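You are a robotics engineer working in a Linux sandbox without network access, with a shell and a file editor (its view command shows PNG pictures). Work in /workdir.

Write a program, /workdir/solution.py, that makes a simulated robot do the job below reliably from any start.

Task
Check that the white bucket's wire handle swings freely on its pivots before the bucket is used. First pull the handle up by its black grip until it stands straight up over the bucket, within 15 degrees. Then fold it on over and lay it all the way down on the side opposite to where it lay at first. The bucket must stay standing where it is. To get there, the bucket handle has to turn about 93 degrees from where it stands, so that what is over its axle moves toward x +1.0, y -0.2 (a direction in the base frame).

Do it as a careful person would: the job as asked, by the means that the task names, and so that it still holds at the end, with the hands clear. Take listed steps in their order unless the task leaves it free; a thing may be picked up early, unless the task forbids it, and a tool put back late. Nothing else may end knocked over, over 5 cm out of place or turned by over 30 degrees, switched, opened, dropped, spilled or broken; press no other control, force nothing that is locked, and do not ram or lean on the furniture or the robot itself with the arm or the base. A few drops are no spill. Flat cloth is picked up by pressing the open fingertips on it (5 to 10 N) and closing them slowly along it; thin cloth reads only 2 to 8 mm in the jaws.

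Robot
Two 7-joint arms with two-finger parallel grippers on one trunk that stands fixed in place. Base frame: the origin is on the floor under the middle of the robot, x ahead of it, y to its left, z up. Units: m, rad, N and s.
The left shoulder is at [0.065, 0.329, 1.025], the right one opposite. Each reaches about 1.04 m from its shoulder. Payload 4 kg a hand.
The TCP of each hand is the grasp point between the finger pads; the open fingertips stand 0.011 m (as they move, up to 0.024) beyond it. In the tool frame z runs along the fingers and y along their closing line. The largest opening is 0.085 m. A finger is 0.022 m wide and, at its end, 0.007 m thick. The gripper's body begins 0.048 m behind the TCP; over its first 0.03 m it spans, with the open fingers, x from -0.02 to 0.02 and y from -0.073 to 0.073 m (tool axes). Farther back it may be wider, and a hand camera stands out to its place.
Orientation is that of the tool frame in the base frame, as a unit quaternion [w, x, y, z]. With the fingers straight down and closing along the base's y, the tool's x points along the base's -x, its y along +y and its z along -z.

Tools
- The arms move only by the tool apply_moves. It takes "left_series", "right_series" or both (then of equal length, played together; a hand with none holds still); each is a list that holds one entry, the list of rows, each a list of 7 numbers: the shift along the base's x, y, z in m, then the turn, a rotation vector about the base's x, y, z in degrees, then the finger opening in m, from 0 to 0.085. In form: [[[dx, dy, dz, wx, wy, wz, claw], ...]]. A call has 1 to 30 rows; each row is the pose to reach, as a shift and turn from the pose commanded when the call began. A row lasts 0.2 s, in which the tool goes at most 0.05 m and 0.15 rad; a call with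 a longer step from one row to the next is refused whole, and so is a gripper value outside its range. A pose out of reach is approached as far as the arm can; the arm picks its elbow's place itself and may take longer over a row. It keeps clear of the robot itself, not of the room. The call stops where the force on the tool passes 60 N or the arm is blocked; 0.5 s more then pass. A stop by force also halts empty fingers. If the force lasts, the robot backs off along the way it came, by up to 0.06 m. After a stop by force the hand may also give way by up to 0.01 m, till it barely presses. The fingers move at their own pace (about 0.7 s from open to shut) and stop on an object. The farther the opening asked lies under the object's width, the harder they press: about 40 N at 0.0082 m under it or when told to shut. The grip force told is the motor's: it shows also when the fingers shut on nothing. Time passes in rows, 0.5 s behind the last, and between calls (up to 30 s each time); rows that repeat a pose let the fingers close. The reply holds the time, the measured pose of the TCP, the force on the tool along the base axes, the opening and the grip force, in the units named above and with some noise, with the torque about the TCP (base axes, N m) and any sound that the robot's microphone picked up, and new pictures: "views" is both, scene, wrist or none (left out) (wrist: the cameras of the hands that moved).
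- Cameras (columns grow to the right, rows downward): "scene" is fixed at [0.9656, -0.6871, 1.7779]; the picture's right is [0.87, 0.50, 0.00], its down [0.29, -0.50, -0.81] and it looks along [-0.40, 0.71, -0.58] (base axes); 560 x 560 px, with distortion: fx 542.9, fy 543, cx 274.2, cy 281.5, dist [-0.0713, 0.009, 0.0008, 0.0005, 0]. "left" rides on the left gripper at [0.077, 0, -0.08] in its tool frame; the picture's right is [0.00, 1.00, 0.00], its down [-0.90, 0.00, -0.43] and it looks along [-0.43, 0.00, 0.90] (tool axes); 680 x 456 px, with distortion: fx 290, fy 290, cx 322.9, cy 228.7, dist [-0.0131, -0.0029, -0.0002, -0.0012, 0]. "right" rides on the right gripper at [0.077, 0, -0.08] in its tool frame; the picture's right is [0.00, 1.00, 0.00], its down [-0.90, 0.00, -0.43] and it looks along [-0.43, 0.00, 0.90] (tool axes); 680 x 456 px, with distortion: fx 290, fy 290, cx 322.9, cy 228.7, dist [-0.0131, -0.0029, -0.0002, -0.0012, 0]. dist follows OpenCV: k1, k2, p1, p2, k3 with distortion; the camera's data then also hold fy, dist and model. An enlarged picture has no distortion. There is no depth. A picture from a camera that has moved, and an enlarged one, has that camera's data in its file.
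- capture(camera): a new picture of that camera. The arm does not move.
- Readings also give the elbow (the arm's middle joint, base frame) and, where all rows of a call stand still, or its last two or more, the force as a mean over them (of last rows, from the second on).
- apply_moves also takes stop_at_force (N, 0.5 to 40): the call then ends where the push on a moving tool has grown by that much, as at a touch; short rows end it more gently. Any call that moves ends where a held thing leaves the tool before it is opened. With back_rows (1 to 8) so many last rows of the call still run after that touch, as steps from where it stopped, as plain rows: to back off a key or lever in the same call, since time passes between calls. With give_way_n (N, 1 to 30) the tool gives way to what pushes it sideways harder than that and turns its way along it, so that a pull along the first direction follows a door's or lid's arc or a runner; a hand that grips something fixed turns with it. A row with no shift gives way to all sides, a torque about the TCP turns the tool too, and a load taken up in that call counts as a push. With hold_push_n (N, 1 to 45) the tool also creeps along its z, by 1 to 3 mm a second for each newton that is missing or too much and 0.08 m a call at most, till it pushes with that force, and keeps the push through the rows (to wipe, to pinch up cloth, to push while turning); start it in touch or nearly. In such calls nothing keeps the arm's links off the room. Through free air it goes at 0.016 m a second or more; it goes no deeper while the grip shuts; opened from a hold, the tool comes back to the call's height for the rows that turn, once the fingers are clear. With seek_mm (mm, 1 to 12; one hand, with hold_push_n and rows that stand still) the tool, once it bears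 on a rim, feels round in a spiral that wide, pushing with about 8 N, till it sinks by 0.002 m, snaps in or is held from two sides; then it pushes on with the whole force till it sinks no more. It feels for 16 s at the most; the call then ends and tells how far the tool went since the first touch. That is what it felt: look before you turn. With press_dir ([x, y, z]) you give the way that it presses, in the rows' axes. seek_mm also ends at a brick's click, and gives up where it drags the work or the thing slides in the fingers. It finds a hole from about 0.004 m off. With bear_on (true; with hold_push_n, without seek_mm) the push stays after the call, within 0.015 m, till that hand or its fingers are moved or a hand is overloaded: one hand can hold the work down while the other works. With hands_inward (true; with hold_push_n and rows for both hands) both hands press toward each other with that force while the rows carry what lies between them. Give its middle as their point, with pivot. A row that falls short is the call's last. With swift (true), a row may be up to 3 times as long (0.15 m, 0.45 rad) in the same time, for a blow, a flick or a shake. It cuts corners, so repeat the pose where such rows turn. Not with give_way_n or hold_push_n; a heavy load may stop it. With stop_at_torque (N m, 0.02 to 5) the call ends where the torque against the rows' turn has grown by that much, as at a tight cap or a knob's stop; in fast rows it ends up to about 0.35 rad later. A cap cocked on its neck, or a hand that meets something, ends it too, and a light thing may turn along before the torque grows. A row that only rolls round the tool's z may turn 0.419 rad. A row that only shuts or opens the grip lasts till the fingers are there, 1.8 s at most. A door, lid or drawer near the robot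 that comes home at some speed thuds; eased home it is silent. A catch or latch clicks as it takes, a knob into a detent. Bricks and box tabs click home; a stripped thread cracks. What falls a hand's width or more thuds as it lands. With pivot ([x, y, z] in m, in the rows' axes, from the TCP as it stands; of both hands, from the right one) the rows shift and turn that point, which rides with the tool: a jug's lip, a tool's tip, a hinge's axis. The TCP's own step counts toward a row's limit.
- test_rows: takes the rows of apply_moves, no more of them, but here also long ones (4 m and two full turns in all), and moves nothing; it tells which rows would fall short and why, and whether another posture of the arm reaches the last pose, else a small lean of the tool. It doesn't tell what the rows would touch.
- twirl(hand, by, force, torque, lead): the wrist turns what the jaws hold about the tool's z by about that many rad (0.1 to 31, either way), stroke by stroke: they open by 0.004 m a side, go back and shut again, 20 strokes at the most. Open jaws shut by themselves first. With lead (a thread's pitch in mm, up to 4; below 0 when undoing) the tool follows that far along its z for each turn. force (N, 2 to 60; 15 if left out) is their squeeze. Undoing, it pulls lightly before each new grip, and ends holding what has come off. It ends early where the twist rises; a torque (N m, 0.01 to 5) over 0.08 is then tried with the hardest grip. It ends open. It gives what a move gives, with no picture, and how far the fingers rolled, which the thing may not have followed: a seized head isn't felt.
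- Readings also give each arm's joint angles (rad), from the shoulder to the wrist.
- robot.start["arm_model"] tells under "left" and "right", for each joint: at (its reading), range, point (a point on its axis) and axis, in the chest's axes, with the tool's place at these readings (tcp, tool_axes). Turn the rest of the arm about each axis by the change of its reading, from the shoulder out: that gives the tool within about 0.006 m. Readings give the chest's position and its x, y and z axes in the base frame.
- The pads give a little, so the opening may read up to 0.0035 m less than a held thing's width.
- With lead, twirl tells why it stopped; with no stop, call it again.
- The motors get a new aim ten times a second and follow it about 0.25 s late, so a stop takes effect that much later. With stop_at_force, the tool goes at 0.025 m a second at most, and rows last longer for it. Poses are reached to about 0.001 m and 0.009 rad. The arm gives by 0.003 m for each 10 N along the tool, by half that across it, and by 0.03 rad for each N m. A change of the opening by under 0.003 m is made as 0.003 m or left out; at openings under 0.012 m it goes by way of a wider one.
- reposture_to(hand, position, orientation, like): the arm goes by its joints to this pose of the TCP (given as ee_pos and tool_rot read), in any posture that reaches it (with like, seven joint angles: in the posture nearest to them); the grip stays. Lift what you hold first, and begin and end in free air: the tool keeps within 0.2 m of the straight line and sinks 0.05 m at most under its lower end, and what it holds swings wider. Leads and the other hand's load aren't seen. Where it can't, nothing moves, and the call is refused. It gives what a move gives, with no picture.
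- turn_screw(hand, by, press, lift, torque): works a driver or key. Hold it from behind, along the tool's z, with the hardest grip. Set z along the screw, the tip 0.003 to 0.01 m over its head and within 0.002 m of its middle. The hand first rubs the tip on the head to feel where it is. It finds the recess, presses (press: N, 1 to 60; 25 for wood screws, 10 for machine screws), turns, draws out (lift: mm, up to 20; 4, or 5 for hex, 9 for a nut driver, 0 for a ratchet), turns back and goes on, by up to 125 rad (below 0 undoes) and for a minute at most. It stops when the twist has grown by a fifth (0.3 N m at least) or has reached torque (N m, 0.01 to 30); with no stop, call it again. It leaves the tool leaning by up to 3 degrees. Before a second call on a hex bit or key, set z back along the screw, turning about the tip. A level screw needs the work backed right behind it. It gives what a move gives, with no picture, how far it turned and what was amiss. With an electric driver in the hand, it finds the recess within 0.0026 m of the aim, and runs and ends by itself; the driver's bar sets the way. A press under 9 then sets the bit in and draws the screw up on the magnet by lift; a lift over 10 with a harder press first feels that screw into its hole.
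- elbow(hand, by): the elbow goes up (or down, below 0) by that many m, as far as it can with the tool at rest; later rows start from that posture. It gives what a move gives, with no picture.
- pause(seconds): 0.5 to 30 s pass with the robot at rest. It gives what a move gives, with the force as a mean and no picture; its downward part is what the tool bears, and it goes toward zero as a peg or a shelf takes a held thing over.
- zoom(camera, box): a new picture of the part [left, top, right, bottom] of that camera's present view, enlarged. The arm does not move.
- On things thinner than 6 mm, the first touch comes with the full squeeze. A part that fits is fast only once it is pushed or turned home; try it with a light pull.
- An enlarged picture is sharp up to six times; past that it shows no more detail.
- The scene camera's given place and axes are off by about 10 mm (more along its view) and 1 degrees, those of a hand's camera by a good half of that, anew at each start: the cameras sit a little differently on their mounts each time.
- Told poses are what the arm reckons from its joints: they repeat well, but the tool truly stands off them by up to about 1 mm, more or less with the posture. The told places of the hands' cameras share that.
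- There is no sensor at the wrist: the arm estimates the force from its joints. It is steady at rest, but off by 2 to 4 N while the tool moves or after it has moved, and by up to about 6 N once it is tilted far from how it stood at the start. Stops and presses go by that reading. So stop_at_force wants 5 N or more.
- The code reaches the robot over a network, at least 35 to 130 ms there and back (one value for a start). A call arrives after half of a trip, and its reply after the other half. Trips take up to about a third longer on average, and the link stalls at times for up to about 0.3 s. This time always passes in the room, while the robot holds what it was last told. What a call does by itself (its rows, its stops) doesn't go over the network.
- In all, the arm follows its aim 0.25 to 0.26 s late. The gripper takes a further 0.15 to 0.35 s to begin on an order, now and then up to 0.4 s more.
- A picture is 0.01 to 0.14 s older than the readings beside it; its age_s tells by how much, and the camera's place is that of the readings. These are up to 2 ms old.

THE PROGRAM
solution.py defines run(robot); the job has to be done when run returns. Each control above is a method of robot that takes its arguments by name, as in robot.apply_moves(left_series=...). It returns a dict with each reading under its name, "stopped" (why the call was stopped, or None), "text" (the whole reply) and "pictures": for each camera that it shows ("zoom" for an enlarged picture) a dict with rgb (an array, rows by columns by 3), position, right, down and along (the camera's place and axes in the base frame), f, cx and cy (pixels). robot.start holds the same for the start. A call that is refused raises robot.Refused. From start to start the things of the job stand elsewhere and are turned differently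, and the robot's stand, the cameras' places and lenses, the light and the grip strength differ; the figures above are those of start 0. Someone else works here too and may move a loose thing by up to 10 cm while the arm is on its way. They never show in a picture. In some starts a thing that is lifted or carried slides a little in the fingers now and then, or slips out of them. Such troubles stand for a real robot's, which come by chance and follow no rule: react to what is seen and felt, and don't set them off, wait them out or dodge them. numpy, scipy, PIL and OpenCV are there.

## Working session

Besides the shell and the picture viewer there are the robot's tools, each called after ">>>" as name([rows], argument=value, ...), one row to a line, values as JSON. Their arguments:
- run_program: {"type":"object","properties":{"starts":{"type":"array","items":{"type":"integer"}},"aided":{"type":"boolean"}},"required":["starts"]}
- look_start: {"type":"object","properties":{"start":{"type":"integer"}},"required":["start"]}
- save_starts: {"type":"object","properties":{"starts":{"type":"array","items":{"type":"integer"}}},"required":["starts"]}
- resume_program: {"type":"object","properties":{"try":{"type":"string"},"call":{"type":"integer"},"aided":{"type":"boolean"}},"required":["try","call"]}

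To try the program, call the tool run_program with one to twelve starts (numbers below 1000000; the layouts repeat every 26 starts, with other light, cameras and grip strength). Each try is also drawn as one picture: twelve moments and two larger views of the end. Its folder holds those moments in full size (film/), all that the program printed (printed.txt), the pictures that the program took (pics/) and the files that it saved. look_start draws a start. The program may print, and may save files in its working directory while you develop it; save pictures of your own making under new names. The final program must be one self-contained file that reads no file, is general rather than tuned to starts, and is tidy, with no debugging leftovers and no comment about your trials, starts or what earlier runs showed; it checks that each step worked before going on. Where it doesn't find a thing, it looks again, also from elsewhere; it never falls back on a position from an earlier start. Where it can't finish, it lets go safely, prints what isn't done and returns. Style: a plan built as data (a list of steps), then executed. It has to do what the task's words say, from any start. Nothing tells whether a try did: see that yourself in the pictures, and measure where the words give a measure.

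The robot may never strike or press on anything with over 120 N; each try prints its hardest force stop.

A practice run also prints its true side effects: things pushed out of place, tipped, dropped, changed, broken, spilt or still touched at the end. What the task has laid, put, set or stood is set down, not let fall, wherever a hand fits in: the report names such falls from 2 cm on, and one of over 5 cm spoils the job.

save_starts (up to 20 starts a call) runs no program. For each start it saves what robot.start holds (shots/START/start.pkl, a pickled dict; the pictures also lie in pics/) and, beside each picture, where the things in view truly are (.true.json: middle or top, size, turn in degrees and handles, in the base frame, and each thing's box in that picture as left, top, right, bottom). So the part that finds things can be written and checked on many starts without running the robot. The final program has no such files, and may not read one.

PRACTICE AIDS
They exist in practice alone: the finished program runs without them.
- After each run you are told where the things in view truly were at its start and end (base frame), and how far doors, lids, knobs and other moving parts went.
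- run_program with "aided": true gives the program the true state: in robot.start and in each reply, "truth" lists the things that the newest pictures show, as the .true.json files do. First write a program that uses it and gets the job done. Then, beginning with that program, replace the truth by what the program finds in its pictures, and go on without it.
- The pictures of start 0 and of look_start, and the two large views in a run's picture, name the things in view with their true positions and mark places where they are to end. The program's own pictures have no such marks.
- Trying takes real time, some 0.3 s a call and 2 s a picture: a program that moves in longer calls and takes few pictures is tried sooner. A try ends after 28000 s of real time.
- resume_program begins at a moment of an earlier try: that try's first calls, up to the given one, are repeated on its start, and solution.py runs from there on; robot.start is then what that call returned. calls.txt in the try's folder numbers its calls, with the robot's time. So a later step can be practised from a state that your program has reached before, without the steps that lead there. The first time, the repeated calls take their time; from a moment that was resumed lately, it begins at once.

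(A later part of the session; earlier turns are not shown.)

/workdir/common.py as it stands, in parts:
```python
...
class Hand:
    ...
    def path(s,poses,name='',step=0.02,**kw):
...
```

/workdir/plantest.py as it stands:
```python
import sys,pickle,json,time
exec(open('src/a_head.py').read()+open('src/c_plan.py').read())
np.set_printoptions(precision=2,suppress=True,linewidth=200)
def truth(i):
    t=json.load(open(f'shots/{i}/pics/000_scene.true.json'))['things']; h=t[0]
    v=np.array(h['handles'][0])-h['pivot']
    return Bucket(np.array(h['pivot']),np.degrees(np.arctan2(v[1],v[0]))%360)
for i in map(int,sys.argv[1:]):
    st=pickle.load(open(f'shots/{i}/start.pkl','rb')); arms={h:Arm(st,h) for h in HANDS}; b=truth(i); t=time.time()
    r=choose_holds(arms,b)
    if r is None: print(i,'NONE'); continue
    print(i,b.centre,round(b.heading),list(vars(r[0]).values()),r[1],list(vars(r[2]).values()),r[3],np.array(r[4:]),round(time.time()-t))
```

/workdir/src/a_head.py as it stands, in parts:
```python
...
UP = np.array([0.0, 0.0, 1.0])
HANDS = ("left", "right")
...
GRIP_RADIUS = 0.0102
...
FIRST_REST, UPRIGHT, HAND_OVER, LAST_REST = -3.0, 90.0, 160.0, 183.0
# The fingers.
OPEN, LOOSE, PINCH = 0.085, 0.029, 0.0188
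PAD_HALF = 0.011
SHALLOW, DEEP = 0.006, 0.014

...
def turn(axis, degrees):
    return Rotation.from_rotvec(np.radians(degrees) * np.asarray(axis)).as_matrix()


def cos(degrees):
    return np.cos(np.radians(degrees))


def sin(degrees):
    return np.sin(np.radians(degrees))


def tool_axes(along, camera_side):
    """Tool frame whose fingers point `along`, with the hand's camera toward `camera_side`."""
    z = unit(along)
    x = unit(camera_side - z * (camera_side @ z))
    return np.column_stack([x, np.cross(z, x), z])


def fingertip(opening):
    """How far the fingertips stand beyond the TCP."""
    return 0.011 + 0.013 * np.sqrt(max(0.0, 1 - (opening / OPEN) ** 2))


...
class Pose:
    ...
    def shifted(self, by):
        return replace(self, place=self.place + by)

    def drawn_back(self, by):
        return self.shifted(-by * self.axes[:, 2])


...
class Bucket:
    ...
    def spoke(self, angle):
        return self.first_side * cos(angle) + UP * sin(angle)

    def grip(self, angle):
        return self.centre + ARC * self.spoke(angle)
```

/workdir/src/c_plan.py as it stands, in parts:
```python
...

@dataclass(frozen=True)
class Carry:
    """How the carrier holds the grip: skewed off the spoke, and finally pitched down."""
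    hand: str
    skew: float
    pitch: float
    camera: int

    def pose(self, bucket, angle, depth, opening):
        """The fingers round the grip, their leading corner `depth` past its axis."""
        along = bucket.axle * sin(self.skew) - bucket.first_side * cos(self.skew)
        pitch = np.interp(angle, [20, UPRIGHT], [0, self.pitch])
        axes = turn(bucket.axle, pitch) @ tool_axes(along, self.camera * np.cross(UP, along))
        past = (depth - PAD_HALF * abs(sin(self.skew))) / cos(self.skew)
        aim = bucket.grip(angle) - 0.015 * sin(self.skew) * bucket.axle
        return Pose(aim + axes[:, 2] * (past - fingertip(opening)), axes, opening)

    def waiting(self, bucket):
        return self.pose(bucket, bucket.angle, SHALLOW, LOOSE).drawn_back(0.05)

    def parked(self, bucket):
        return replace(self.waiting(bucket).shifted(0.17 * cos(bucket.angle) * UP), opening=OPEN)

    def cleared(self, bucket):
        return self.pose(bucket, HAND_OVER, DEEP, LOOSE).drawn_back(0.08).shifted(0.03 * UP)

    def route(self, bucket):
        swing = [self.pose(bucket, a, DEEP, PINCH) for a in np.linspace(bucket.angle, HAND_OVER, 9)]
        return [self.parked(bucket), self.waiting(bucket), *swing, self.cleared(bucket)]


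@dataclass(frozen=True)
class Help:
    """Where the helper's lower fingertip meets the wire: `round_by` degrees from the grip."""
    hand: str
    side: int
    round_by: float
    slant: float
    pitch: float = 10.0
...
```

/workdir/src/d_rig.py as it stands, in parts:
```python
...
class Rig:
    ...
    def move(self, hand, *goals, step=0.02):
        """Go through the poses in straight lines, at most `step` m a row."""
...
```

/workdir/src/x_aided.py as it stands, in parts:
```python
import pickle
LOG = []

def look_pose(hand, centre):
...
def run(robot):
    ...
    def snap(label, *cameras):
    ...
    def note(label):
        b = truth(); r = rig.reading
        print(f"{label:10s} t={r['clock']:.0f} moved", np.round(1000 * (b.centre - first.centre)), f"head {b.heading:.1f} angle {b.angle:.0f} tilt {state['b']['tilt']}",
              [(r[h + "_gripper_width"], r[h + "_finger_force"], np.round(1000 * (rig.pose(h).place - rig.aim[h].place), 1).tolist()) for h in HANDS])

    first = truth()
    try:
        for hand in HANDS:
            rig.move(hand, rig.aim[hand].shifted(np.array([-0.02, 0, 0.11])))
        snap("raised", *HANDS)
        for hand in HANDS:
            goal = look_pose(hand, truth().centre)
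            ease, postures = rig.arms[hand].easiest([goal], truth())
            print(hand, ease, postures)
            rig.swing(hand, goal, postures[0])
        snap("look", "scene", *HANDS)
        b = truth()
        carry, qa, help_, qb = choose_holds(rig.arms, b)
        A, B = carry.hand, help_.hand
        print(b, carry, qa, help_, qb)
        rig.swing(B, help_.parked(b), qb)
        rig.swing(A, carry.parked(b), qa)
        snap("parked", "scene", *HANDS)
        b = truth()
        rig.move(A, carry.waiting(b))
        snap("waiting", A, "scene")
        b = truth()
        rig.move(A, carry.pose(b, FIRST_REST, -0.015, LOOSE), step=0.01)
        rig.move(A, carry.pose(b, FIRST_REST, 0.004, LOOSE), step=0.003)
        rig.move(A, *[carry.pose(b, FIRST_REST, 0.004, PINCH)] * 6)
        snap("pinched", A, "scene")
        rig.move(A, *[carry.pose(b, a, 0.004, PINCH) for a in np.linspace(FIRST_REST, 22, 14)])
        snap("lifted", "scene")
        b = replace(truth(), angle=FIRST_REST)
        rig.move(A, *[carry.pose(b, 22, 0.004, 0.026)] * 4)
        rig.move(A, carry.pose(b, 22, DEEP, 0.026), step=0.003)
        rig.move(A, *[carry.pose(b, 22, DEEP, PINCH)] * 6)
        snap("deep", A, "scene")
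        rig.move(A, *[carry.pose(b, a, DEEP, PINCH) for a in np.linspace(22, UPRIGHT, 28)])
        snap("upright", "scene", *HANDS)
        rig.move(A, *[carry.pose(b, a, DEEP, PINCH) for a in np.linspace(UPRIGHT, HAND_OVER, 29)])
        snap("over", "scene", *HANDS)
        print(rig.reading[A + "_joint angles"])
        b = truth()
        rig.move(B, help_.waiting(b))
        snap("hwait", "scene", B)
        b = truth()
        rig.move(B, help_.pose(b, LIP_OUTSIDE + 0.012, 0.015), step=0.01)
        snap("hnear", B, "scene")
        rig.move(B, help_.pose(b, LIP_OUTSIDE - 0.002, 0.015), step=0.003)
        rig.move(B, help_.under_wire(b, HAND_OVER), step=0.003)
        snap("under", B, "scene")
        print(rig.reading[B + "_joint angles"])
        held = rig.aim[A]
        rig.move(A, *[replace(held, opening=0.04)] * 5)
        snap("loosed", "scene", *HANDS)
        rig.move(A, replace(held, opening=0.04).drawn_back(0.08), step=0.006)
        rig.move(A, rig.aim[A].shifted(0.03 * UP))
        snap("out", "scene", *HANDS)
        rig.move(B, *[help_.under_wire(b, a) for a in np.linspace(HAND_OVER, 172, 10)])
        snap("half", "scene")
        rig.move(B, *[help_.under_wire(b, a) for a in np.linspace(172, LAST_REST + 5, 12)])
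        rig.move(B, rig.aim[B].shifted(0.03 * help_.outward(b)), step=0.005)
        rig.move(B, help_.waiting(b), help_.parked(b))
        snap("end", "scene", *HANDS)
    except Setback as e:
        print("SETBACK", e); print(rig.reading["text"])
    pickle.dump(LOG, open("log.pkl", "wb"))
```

View /workdir/runs/014_start0/film.png

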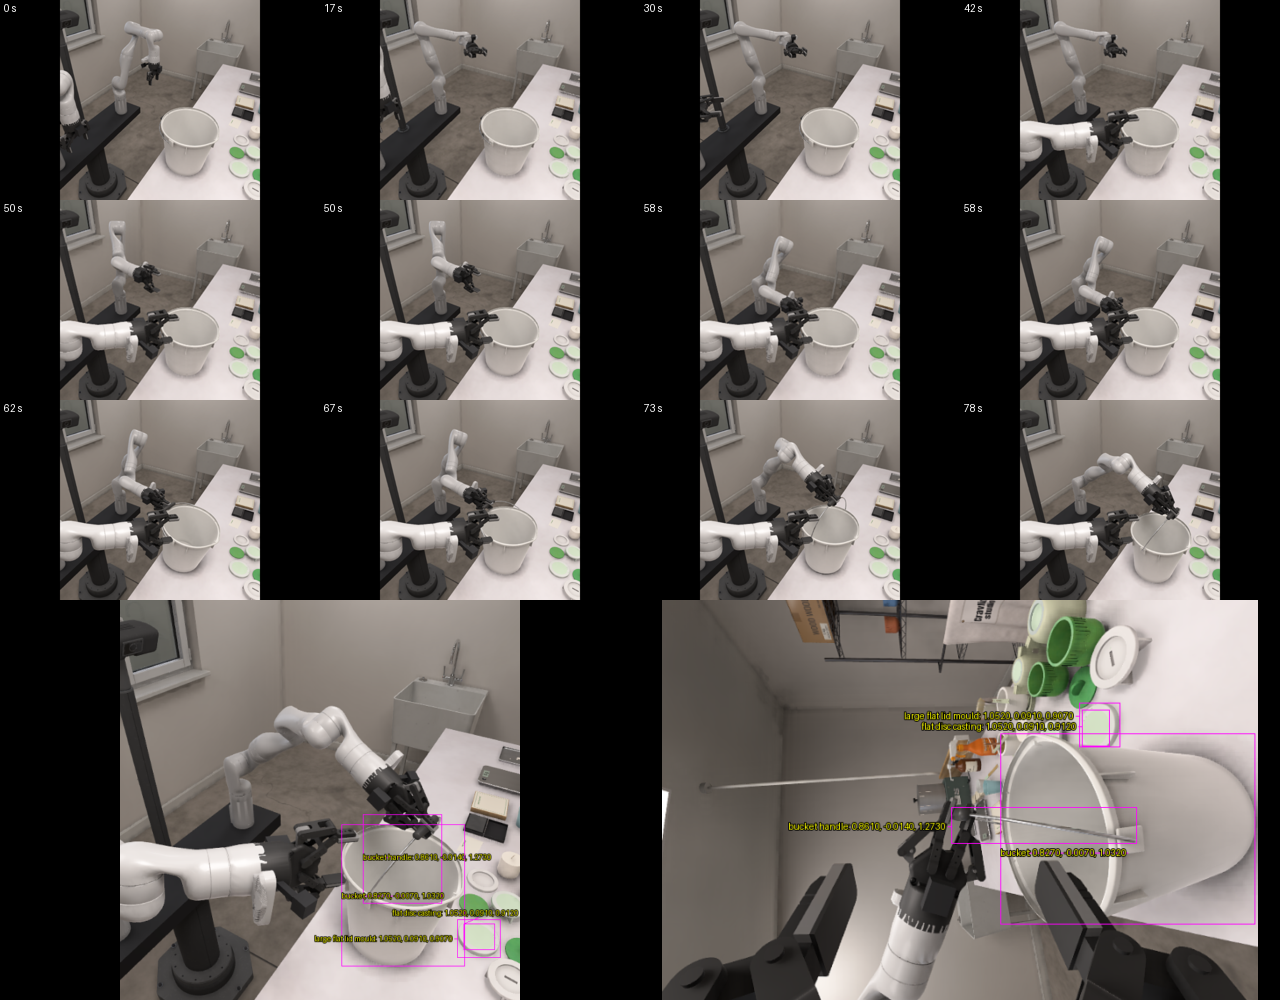

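```bash
cd /workdir && python - <<'E'
s=open('src/c_plan.py').read()
a=s.index('@dataclass(frozen=True)\nclass Carry'); b=s.index('@dataclass(frozen=True)\nclass Help')
s=s[:a]+'''@dataclass(frozen=True)
class Carry:
    """How the carrier comes at the grip: skewed off the spoke and pitched down."""
    hand: str
    skew: float
    pitch: float
    camera: int

    def pose(self, bucket, angle, depth, opening):
        """The lower pad against the grip, its leading corner `depth` past the grip's axis."""
        tilt = turn(bucket.axle, self.pitch)
        along = bucket.axle * sin(self.skew) - bucket.first_side * cos(self.skew)
        axes = tilt @ tool_axes(along, self.camera * np.cross(UP, along))
        past = (depth - PAD_HALF * abs(sin(self.skew))) / cos(self.skew)
        aim = bucket.grip(angle) - 0.015 * sin(self.skew) * bucket.axle
        rise = max(0.0, opening / 2 - GRIP_RADIUS) * (tilt @ UP)
        return Pose(aim + rise + axes[:, 2] * (past - fingertip(opening)), axes, opening)

    def swinging(self, bucket, angle):
        """Near the top the hand keeps a little low, so as never to lift the bucket."""
        sag = SAG * np.interp(angle, [45, 75, 120, 150], [0, 1, 1, 0])
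        return self.pose(bucket, angle, DEEP, PINCH).shifted(-sag * bucket.spoke(angle))

    def waiting(self, bucket):
        return self.pose(bucket, bucket.angle - 3, SHALLOW, OPEN).drawn_back(0.05)

    def parked(self, bucket):
        return self.waiting(bucket).shifted(0.15 * cos(bucket.angle) * UP)

    def cleared(self, bucket):
        return self.pose(bucket, HAND_OVER, DEEP, LOOSE).drawn_back(0.08).shifted(0.03 * UP)

    def route(self, bucket):
        swing = [self.swinging(bucket, a) for a in np.linspace(bucket.angle, HAND_OVER, 9)]
        return [self.parked(bucket), self.waiting(bucket), *swing, self.cleared(bucket)]


'''+s[b:]
open('src/c_plan.py','w').write(s)
s=open('src/a_head.py').read()
s=s.replace("OPEN, LOOSE, PINCH = 0.085, 0.029, 0.0188","OPEN, LOOSE, PINCH = 0.085, 0.04, 0.019").replace("SHALLOW, DEEP = 0.006, 0.014","SHALLOW, DEEP = 0.003, 0.012\nSAG = 0.0015")
open('src/a_head.py','w').write(s)
s=open('src/x_aided.py').read()
a=s.index('        rig.move(A, carry.pose(b, FIRST_REST, -0.015'); b=s.index('        print(rig.reading[A + "_joint angles"])')
s=s[:a]+'''        b = replace(b, centre=b.centre + ERR)
        rig.move(A, carry.pose(b, FIRST_REST - 3, SHALLOW, OPEN), step=0.008)
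        rig.move(A, *[carry.pose(b, a, SHALLOW, OPEN) for a in np.linspace(FIRST_REST - 3, 28, 18)])
        snap("lifted", A)
        rig.move(A, carry.pose(b, 28, DEEP, OPEN), *[carry.pose(b, 28, DEEP, w) for w in np.linspace(0.08, 0.026, 14)], step=0.005)
        snap("narrow", B)
        rig.move(A, *[carry.swinging(b, 28)] * 6)
        snap("deep", A)
        for a0, a1 in ((28, 60), (60, 90), (90, 115), (115, 140), (140, 160)):
            rig.move(A, *[carry.swinging(b, a) for a in np.linspace(a0, a1, 13)[1:]])
            snap(f"at{a1}", *({90: ("scene", A, B), 160: ("scene", A, B)}.get(a1, (B,))))
'''+s[b:]
s=s.replace('''        held = rig.aim[A]
        rig.move(A, *[replace(held, opening=0.04)] * 5)
''','''        held = rig.aim[A]
        n = held.axes[:, 1] * np.sign(held.axes[2, 1])
        rig.move(A, *[replace(held, opening=w).shifted(n * (w / 2 - GRIP_RADIUS)) for w in (0.023, 0.027, 0.031, 0.035, 0.04, 0.04, 0.04)])
''').replace("replace(held, opening=0.04).drawn_back(0.08)","rig.aim[A].drawn_back(0.08)")
s=s.replace("LOG = []","LOG = []\nERR = np.zeros(3)")
s=s.replace('''[(r[h + "_gripper_width"], r[h + "_finger_force"], np.round(1000 * (rig.pose(h).place - rig.aim[h].place), 1).tolist()) for h in HANDS])''','''*[(r[h + "_gripper_width"], r[h + "_finger_force"], np.round(1000 * (rig.pose(h).place - rig.aim[h].place), 1).tolist(), r[h + "_contact_force"][2]) for h in state.get("hands", HANDS)])''')
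s=s.replace("        A, B = carry.hand, help_.hand\n","        A, B = state['hands'] = carry.hand, help_.hand\n")
s=s.replace('print("SETBACK", e); print(rig.reading["text"])','print("SETBACK", e)')
open('src/x_aided.py','w').write(s)
E
cat src/a_head.py src/c_plan.py src/d_rig.py src/x_aided.py > solution.py; python mock.py 0 | tail -2 | cut -c1-200; python plantest.py $(seq 0 25)
```

```text
half       t=0 moved [0. 0. 0.] head 166.5 angle -3 tilt 0 (np.float64(0.04), 0.0, [0.0, 0.0, 0.0], 0.0) (np.float64(0.085), 0.0, [0.0, 0.0, 0.0], 0.0)
end        t=0 moved [0. 0. 0.] head 166.5 angle -3 tilt 0 (np.float64(0.04), 0.0, [0.0, 0.0, 0.0], 0.0) (np.float64(0.085), 0.0, [0.0, 0.0, 0.0], 0.0)
0 [0.77 0.01 1.15] 167 ['left', 0, 26, 1] [ 0.33  0.07 -0.39  1.42 -2.41 -0.71  0.77] ['right', -1, 48, 22, 10.0] [-0.49  0.65 -0.49  0.84 -1.    1.05 -0.25] [] 2
1 [0.67 0.01 1.15] 172 ['left', 0, 26, 1] [ 0.47 -0.03 -0.54  1.52 -2.2  -1.    0.43] ['right', -1, 48, 35, 10.0] [-0.5   0.83 -0.6   0.51 -0.9   1.47 -0.32] [] 3
2 [0.72 0.02 1.15] 213 ['right', 15, 26, -1] [ 0.09  0.04  0.04  1.47 -0.96  0.94 -0.57] ['left', 1, 48, 35, 10.0] [-0.36  0.26  0.07  1.41 -1.44  1.19  0.03] [] 2
3 [0.66 0.1  1.15] 156 ['left', -30, 26, 1] [-0.07  0.01  0.32  1.55 -1.17  1.4  -0.33] ['right', -1, 48, 35, 10.0] [-0.06  0.25  0.2   1.42 -1.47  1.18  0.03] [] 3
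4 [0.75 0.04 1.15] 184 ['right', 15, 26, -1] [ 0.39  0.11 -0.44  1.41 -2.37 -0.69  0.63] ['left', 1, 55, 22, 10.0] [-0.56  0.76 -0.58  0.66 -0.89  1.2  -0.31] [] 2
5 [ 0.76 -0.04  1.15] 191 ['right', 0, 26, -1] [ 0.32  0.03 -0.36  1.47 -2.44 -0.7   0.78] ['left', 1, 48, 22, 10.0] [-0.42  0.66 -0.46  0.82 -1.    1.04 -0.27] [] 2
6 [0.78 0.13 1.15] 102 ['left', 15, 26, 1] [-0.4   0.74 -0.02  0.42 -1.12  1.66 -0.3 ] ['right', -1, 48, 35, 10.0] [ 0.56  0.15 -0.56  1.57 -1.63 -1.13 -0.05] [] 1
7 [0.72 0.11 1.15] 211 ['right', 15, 26, -1] [ 1.2   0.09  0.94  1.45 -0.86  0.74 -0.8 ] ['left', 1, 48, 35, 10.0] [-0.88  0.49 -0.54  1.13 -1.14  1.22 -0.08] [] 2
8 [ 0.75 -0.04  1.15] 167 ['left', 0, 26, 1] [ 0.44  0.13 -0.47  1.37 -2.24 -0.85  0.59] ['right', -1, 48, 22, 10.0] [-0.6   0.66 -0.56  0.84 -0.97  1.12 -0.24] [] 2
9 [0.74 0.04 1.15] 172 ['left', 0, 26, 1] [ 0.37  0.02 -0.42  1.47 -2.3  -0.82  0.6 ] ['right', -1, 48, 22, 10.0] [-0.43  0.69 -0.47  0.77 -1.    1.11 -0.27] [] 2
10 [ 0.73 -0.06  1.15] 250 ['right', 0, 26, -1] [-0.56  0.69 -0.82  0.64 -0.53  1.51 -0.45] ['left', 1, 48, 35, 10.0] [-0.16 -0.26 -0.71  1.85 -1.98 -0.41  0.19] [] 2
11 [0.7  0.14 1.15] 176 ['left', 0, 26, 1] [ 0.15 -0.18 -0.44  1.64 -2.51 -0.75  0.76] ['right', -1, 48, 22, 10.0] [-0.25  0.62 -0.36  0.88 -1.1   1.05 -0.22] [] 3
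12 [ 0.72 -0.11  1.15] 101 ['left', 15, 26, 1] [-0.06  0.4  -0.15  1.   -0.93  1.16 -0.29] ['right', -1, 55, 22, 10.0] [ 0.44 -0.08 -0.54  1.77 -1.76 -1.34 -0.09] [] 2
13 [ 0.72 -0.    1.15] 263 ['right', -15, 26, -1] [-0.23  0.54 -0.04  0.78 -1.07  1.5  -0.19] ['left', 1, 48, 35, 10.0] [ 0.42 -0.13 -0.58  1.8  -1.78 -1.08 -0.04] [] 1
14 [0.71 0.23 1.15] 178 ['left', 15, 26, 1] [ 0.16 -0.11 -0.49  1.6  -2.2  -1.02  0.51] ['right', -1, 55, 35, 10.0] [-0.06  0.8  -0.29  0.53 -1.04  1.17 -0.37] [] 3
15 [ 0.73 -0.06  1.15] 203 ['right', 15, 26, -1] [ 0.05 -0.04  0.05  1.55 -0.89  0.84 -0.66] ['left', 1, 48, 35, 10.0] [-0.45  0.49 -0.33  1.09 -1.21  1.1  -0.1 ] [] 2
16 [ 0.76 -0.07  1.15] 250 ['right', -15, 26, -1] [-0.27  0.38  0.01  1.03 -1.07  1.32 -0.18] ['left', 1, 48, 35, 10.0] [ 0.29 -0.12 -0.38  1.81 -1.75 -0.53  0.05] [] 1
17 [0.7  0.03 1.15] 99 ['left', 15, 26, 1] [-0.26  0.42  0.02  0.97 -1.11  1.49 -0.11] ['right', -1, 48, 35, 10.0] [-0.   -0.23 -0.89  1.81 -1.9  -0.91  0.02] [] 2
18 [0.74 0.16 1.15] 169 ['left', 0, 26, 1] [-0.74  0.75 -2.31  1.63 -1.52 -1.5   0.52] ['right', -1, 48, 22, 10.0] [-0.14  0.54 -0.25  1.   -1.17  0.88 -0.21] [] 2
19 [0.73 0.17 1.15] 97 ['left', 30, 26, 1] [-0.58  0.44 -0.12  1.   -1.1   1.44  0.03] ['right', -1, 48, 50, 10.0] [ 0.54  0.05 -0.64  1.66 -1.66 -1.03 -0.05] [] 1
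20 [ 0.69 -0.01  1.15] 188 ['right', 0, 26, -1] [ 0.46  0.02 -0.52  1.48 -2.19 -0.98  0.45] ['left', 1, 48, 22, 10.0] [-0.54  0.58 -0.44  0.96 -1.11  1.18 -0.16] [] 2
21 [ 0.74 -0.05  1.15] 260 ['right', -15, 26, -1] [-0.29  0.56 -0.03  0.75 -1.08  1.51 -0.2 ] ['left', 1, 48, 35, 10.0] [ 0.44 -0.05 -0.54  1.75 -1.72 -1.01 -0.05] [] 1
22 [0.71 0.03 1.15] 173 ['left', 0, 26, 1] [ 0.42  0.   -0.47  1.49 -2.24 -0.91  0.51] ['right', -1, 48, 22, 10.0] [-0.46  0.64 -0.46  0.86 -1.05  1.14 -0.22] [] 2
23 [0.78 0.12 1.15] 176 ['left', 0, 26, 1] [ 0.26  0.02 -0.35  1.48 -2.38 -0.75  0.7 ] ['right', -1, 55, 22, 10.0] [-0.2   0.67 -0.27  0.78 -1.09  0.99 -0.3 ] [] 2
24 [0.76 0.01 1.15] 107 ['left', 15, 26, 1] [-0.19  0.42 -0.03  0.98 -1.03  1.28 -0.22] ['right', -1, 48, 35, 10.0] [-0.03 -0.22 -0.53  1.86 -1.89 -0.42  0.15] [] 1
25 [0.78 0.01 1.15] 165 ['left', 0, 26, 1] [-0.02  0.11 -0.75  1.41 -2.4  -0.69  0.81] ['right', -1, 48, 22, 10.0] [-0.48  0.63 -0.48  0.87 -1.01  1.01 -0.25] [] 2
```

>>> run_program(starts=[0,1], aided=true)

```text
start 0: the program ran to its end; ended at 111 s after 65 calls; force stops 0; side effects: none; picture: runs/015_start0/film.png
truly, at the start (base frame, m): bucket handle middle [0.639, 0.037, 1.138], turned to 93.0 degrees (shut 93.0, open -93.0); bucket middle [0.768, 0.006, 1.032], turned -104.0 degrees
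truly, at the end (base frame, m): bucket handle middle [0.892, -0.024, 1.138], turned to -93.0 degrees (shut 93.0, open -93.0); bucket middle [0.764, 0.011, 1.032], turned -106.0 degrees; flat disc casting middle [1.052, 0.091, 0.912], turned -90.0 degrees; large flat lid mould middle [1.052, 0.091, 0.907], turned -90.0 degrees; vibrating plate middle [1.02, -0.36, 0.989], slid to 0.0 (shut -0.002, open 0.005)
truly, parts that move: bucket handle turns from 93 (shut) to -93 (open) degrees: 93 at the start, -93 to 93 on the way, -93 at the end; vibrating plate slides from -2 (shut) to 5 (open) mm: 0 at the start, 0 to 0 on the way, 0 at the end
.001  1.049 -0.254]
parked     t=55 moved [0. 0. 0.] head 166.5 angle -3 tilt 0 (0.0852, 0.1, [-0.1, -0.9, 0.5], -1.4) (0.0852, 0.1, [-0.2, -0.1, 0.1], -0.9)
waiting    t=57 moved [0. 0. 0.] head 166.5 angle -3 tilt 0 (0.0852, 0.1, [-0.6, -0.4, 0.0], -3.6) (0.0852, 0.1, [-0.2, -0.1, 0.2], -1.3)
lifted     t=63 moved [1. 0. 0.] head 166.6 angle 28 tilt 0 (0.0852, 0.7, [-0.3, 0.1, -0.2], -5.2) (0.0852, 0.0, [-0.2, -0.1, 0.2], -1.8)
narrow     t=67 moved [1. 0. 0.] head 166.5 angle 28 tilt 0 (0.026, 0.2, [0.2, -0.6, 0.6], -2.3) (0.0852, 0.1, [-0.2, -0.1, 0.2], -1.8)
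deep       t=69 moved [1. 0. 0.] head 166.5 angle 28 tilt 0 (0.0204, 4.9, [0.2, -0.4, 0.1], -2.5) (0.0852, 0.0, [-0.2, -0.1, 0.2], -1.8)
at60       t=72 moved [2. 0. 0.] head 166.5 angle 60 tilt 0 (0.0204, 4.6, [-0.8, 0.1, -0.4], -3.0) (0.0852, 0.0, [-0.3, -0.1, 0.2], -1.6)
at90       t=75 moved [2. 0. 0.] head 166.5 angle 89 tilt 0 (0.0204, 4.5, [-0.4, -0.0, -0.2], -3.7) (0.0852, 0.1, [-0.2, -0.1, 0.2], -1.9)
at115      t=78 moved [2. 0. 0.] head 166.5 angle 113 tilt 0 (0.0204, 4.7, [-0.1, -0.7, 0.7], -0.8) (0.0852, 0.1, [-0.2, -0.1, 0.2], -1.7)
at140      t=82 moved [-3.  2.  0.] head 166.1 angle 138 tilt 0 (0.02, 4.0, [-0.2, 0.4, -0.2], -3.6) (0.0852, 0.0, [-0.1, -0.1, 0.1], 0.0)
at160      t=85 moved [-4.  2.  0.] head 166.4 angle 158 tilt 0 (0.0204, 4.3, [-0.3, 0.0, 0.7], -2.0) (0.0852, 0.1, [-0.2, -0.2, 0.1], -0.2)
[0.351, 0.894, -0.471, 0.59, -2.234, -0.691, 0.965]
hwait      t=87 moved [-4.  2.  0.] head 166.4 angle 158 tilt 0 (0.0204, 4.2, [-0.3, 0.0, 0.6], -2.9) (0.0852, 0.1, [-0.2, 0.7, 0.7], -0.4)
hnear      t=90 moved [-4.  2.  0.] head 166.4 angle 158 tilt 0 (0.0204, 4.1, [-0.3, 0.0, 0.6], -3.2) (0.0852, 0.0, [0.3, 0.3, 0.1], -0.5)
under      t=93 moved [-3.  5.  0.] head 165.0 angle 158 tilt 0 (0.0204, 4.2, [-0.4, -0.2, 0.7], -3.2) (0.0852, 0.0, [-0.2, -0.2, 0.0], -2.2)
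[-0.302, 0.778, -0.569, 1.066, -1.112, 0.67, 0.056]
loosed     t=96 moved [-2.  4.  0.] head 165.5 angle 159 tilt 0 (0.0404, 0.0, [0.2, 0.3, -0.2], -3.0) (0.0852, 0.5, [-0.1, -0.1, -0.1], -2.8)
out        t=100 moved [-2.  5.  0.] head 164.6 angle 159 tilt 0 (0.0404, 0.1, [-0.1, -0.2, -0.1], -4.4) (0.0852, 0.5, [-0.2, -0.2, -0.1], -1.6)
half       t=103 moved [-3.  5.  0.] head 164.7 angle 172 tilt 0 (0.0404, 0.2, [0.1, 0.3, 0.1], -4.0) (0.0852, 0.2, [-0.1, -0.5, -0.4], -1.5)
end        t=111 moved [-4.  5.  0.] head 164.5 angle 183 tilt 0 (0.0404, 0.0, [0.1, 0.3, -0.0], -3.9) (0.0852, 0.0, [-0.1, -0.1, -0.6], -1.8)

start 1: the program ran to its end; ended at 107 s after 65 calls; force stops 0; side effects: none; picture: runs/015_start1/film.png
truly, at the start (base frame, m): bucket handle middle [0.535, 0.029, 1.138], turned to 93.0 degrees (shut 93.0, open -93.0); bucket middle [0.666, 0.011, 1.032], turned -98.0 degrees
truly, at the end (base frame, m): bucket handle middle [0.792, -0.007, 1.138], turned to -93.0 degrees (shut 93.0, open -93.0); bucket middle [0.661, 0.014, 1.032], turned -99.0 degrees; vibrating plate middle [0.92, -0.31, 0.989], slid to 0.0 (shut -0.002, open 0.005); vibration dial middle [0.827, -0.372, 0.934], turned to 0.0 degrees (shut 0.0, open 120.0); flat disc casting middle [0.952, 0.141, 0.912], turned -90.0 degrees
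truly, parts that move: bucket handle turns from 93 (shut) to -93 (open) degrees: 93 at the start, -93 to 93 on the way, -93 at the end; vibrating plate slides from -2 (shut) to 5 (open) mm: 0 at the start, 0 to 0 on the way, 0 at the end; vibration dial turns from 0 (shut) to 120 (open) degrees: 0 at the start, 0 to 0 on the way, 0 at the end
h=10.0) [-0.499  0.835 -0.603  0.511 -0.903  1.47  -0.316]
parked     t=49 moved [0. 0. 0.] head 172.1 angle -3 tilt 0 (0.0853, 0.1, [-0.2, -0.3, -0.1], -2.6) (0.0853, 0.0, [-0.1, 0.4, -0.0], 3.0)
waiting    t=51 moved [0. 0. 0.] head 172.1 angle -3 tilt 0 (0.0853, 0.1, [0.1, -0.1, 0.6], -0.5) (0.0853, 0.1, [-0.2, 0.4, 0.1], 3.0)
lifted     t=58 moved [1. 0. 0.] head 172.0 angle 28 tilt 0 (0.0853, 0.0, [0.1, 0.3, -0.3], -2.0) (0.0853, 0.0, [-0.1, 0.4, 0.1], 2.5)
narrow     t=62 moved [1. 0. 0.] head 172.0 angle 28 tilt 0 (0.0265, 0.4, [-0.4, -0.1, -0.1], -0.5) (0.0853, 0.2, [-0.1, 0.4, -0.0], 2.5)
deep       t=64 moved [1. 0. 0.] head 172.0 angle 28 tilt 0 (0.0205, 6.5, [-0.1, -0.2, 0.2], -1.4) (0.0853, 0.1, [-0.1, 0.4, -0.0], 2.6)
at60       t=67 moved [2. 0. 0.] head 172.0 angle 60 tilt 0 (0.0205, 6.2, [-0.1, 0.4, 0.1], -2.7) (0.0853, 0.0, [-0.1, 0.4, 0.1], 2.6)
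at90       t=70 moved [2. 0. 0.] head 172.0 angle 89 tilt 0 (0.0205, 6.0, [0.3, 0.4, -0.0], -0.6) (0.0853, 0.0, [-0.2, 0.4, 0.1], 2.4)
at115      t=74 moved [3. 0. 0.] head 172.0 angle 112 tilt 0 (0.02, 5.7, [0.8, 0.4, 1.4], 1.2) (0.0853, 0.2, [-0.2, 0.5, 0.2], 2.5)
at140      t=77 moved [-5.  0.  0.] head 172.6 angle 138 tilt 0 (0.02, 5.6, [0.2, -0.2, -0.6], 0.5) (0.0853, 0.2, [-0.1, 0.4, 0.1], 2.7)
at160      t=80 moved [-6.  0.  0.] head 172.3 angle 158 tilt 0 (0.02, 5.9, [0.2, -0.4, -0.1], 0.5) (0.0853, 0.2, [-0.1, 0.4, -0.0], 2.6)
[0.356, 0.627, -0.443, 1.101, -1.923, -0.674, 0.429]
hwait      t=83 moved [-6.  0.  0.] head 172.3 angle 158 tilt 0 (0.02, 5.0, [-0.1, -0.3, 0.1], -0.3) (0.0853, 0.0, [0.3, 0.3, -0.3], 2.7)
hnear      t=85 moved [-6.  0.  0.] head 172.3 angle 158 tilt 0 (0.02, 5.3, [-0.1, -0.3, 0.1], -0.1) (0.0853, 0.0, [0.0, 0.6, -0.8], 3.2)
under      t=89 moved [-6.  3.  0.] head 171.1 angle 158 tilt 0 (0.02, 5.5, [-0.5, -0.6, 0.0], -0.6) (0.0853, 0.0, [-0.5, 0.4, -0.1], 2.9)
[-0.206, 0.723, -0.201, 1.08, -1.33, 1.206, 0.171]
loosed     t=91 moved [-4.  3.  0.] head 171.5 angle 159 tilt 0 (0.04, 0.1, [-0.5, -0.2, -0.3], -2.5) (0.0853, 0.1, [-0.4, 0.3, -0.6], 2.1)
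out        t=96 moved [-5.  3.  0.] head 171.2 angle 159 tilt 0 (0.04, 0.0, [0.2, -0.2, -0.3], -1.7) (0.0853, 0.6, [-0.4, 0.2, -0.5], 2.7)
half       t=99 moved [-5.  3.  0.] head 170.8 angle 171 tilt 0 (0.04, 0.0, [-0.0, -0.4, -0.1], -1.3) (0.0853, 0.5, [-0.1, -0.0, -0.4], 2.7)
end        t=107 moved [-5.  3.  0.] head 170.9 angle 183 tilt 0 (0.04, 0.1, [-0.0, -0.4, -0.0], -1.3) (0.0853, 0.1, [-0.2, -0.0, -0.5], 3.2)
```

```bash
cd /workdir && cat > logs.py <<'E'
import pickle,cv2,numpy as np,glob
def load(run):
    L=pickle.load(open(run+'/log.pkl','rb'))
    for e in L: e['pic']['rgb']=cv2.imdecode(e['pic']['rgb'],1)
    return L
def sheet(ims,cols,sc,out):
    ims=[cv2.resize(i,None,fx=sc,fy=sc,interpolation=cv2.INTER_AREA) for i in ims]
    h=max(i.shape[0] for i in ims); w=max(i.shape[1] for i in ims)
    M=np.zeros((-(-len(ims)//cols)*h,cols*w,3),np.uint8)
    for k,i in enumerate(ims): M[k//cols*h:k//cols*h+i.shape[0],k%cols*w:k%cols*w+i.shape[1]]=i
    cv2.imwrite(out,M)
def bgr(e,text=None):
    im=e['pic']['rgb'][:,:,::-1].copy(); cv2.putText(im,text or e['label']+' '+e['camera'],(5,22),0,0.7,(0,255,255),2); return im
E
ls runs/015_start0; python - <<'E'
import sys; sys.path.insert(0,'/workdir')
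from logs import *
L=load('/workdir/runs/015_start0')
sheet([bgr(e) for e in L if e['camera']!='scene' and e['label'] not in('narrow','at60','at115','at140')],4,0.7,'/tmp/s.png')
E
```

```text
calls.txt
film
film.png
log.pkl
pics
printed.txt
solution.py
```

View /tmp/s.png

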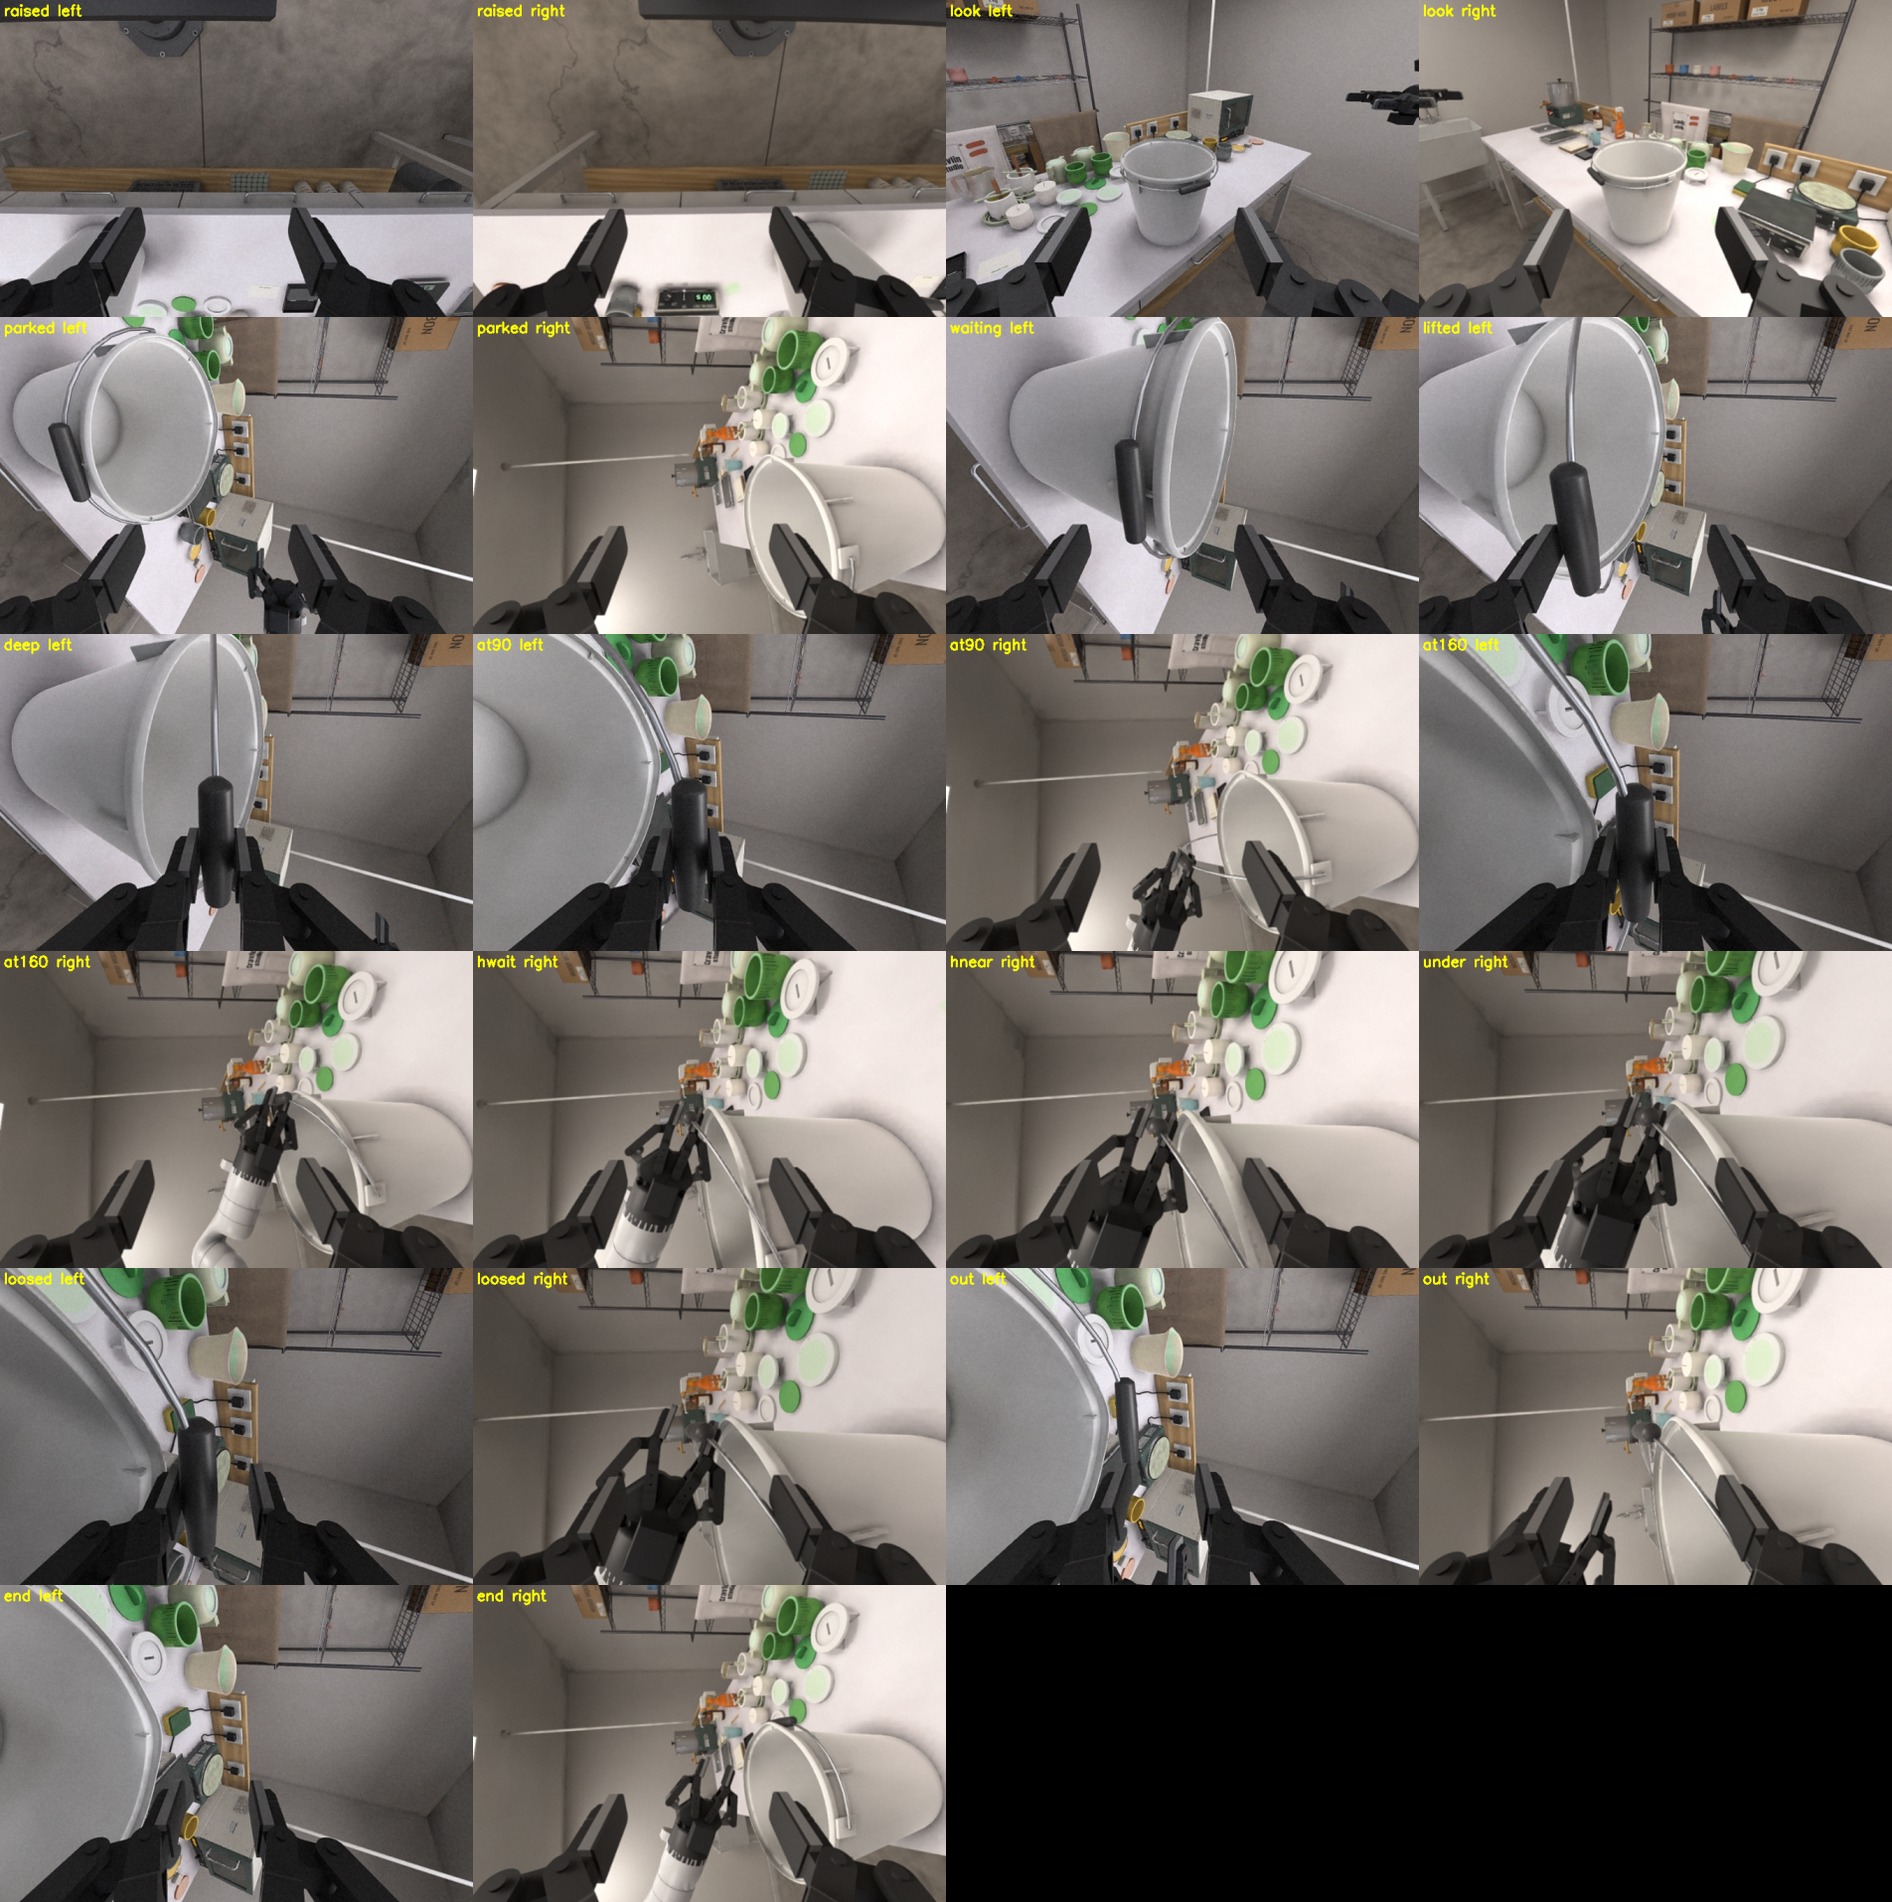

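```bash
cd /workdir && python - <<'E'
s=open('src/x_aided.py').read()
s=s.replace('snap("hwait", "scene", B)','snap("hwait", B)').replace('snap("hnear", B, "scene")','snap("hnear", B)').replace('snap("under", B, "scene")','snap("under", B)').replace('snap("loosed", "scene", *HANDS)','snap("loosed", A)').replace('snap("out", "scene", *HANDS)','snap("out", *HANDS)').replace('snap("half", "scene")','snap("half", B)').replace('snap("waiting", A, "scene")','snap("waiting", A)')
s=s.replace('''        print(f"{label:10s} t=''','''        if label not in ("raised", "look", "waiting", "narrow", "at60", "hwait", "hnear", "loosed"): print(f"{label:7s} t=''')
s=s.replace('''            print(hand, ease, postures)\n''','')
s=s.replace('''*[(r[h + "_gripper_width"], r[h + "_finger_force"], np.round(1000 * (rig.pose(h).place - rig.aim[h].place), 1).tolist(), r[h + "_contact_force"][2]) for h in state.get("hands", HANDS)])''','''*[r[h + k] for h in state.get("hands", HANDS)[:1] for k in ("_gripper_width", "_finger_force")])''')
s=s.replace("print(b, carry, qa, help_, qb)","print(list(vars(carry).values()), list(vars(help_).values()))")
open('src/x_aided.py','w').write(s)
E
cat src/a_head.py src/c_plan.py src/d_rig.py src/x_aided.py > solution.py; python mock.py 0 | tail -2 | cut -c1-200
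```

```text
half    t=0 moved [0. 0. 0.] head 166.5 angle -3 tilt 0 0.04 0.0
end     t=0 moved [0. 0. 0.] head 166.5 angle -3 tilt 0 0.04 0.0
```

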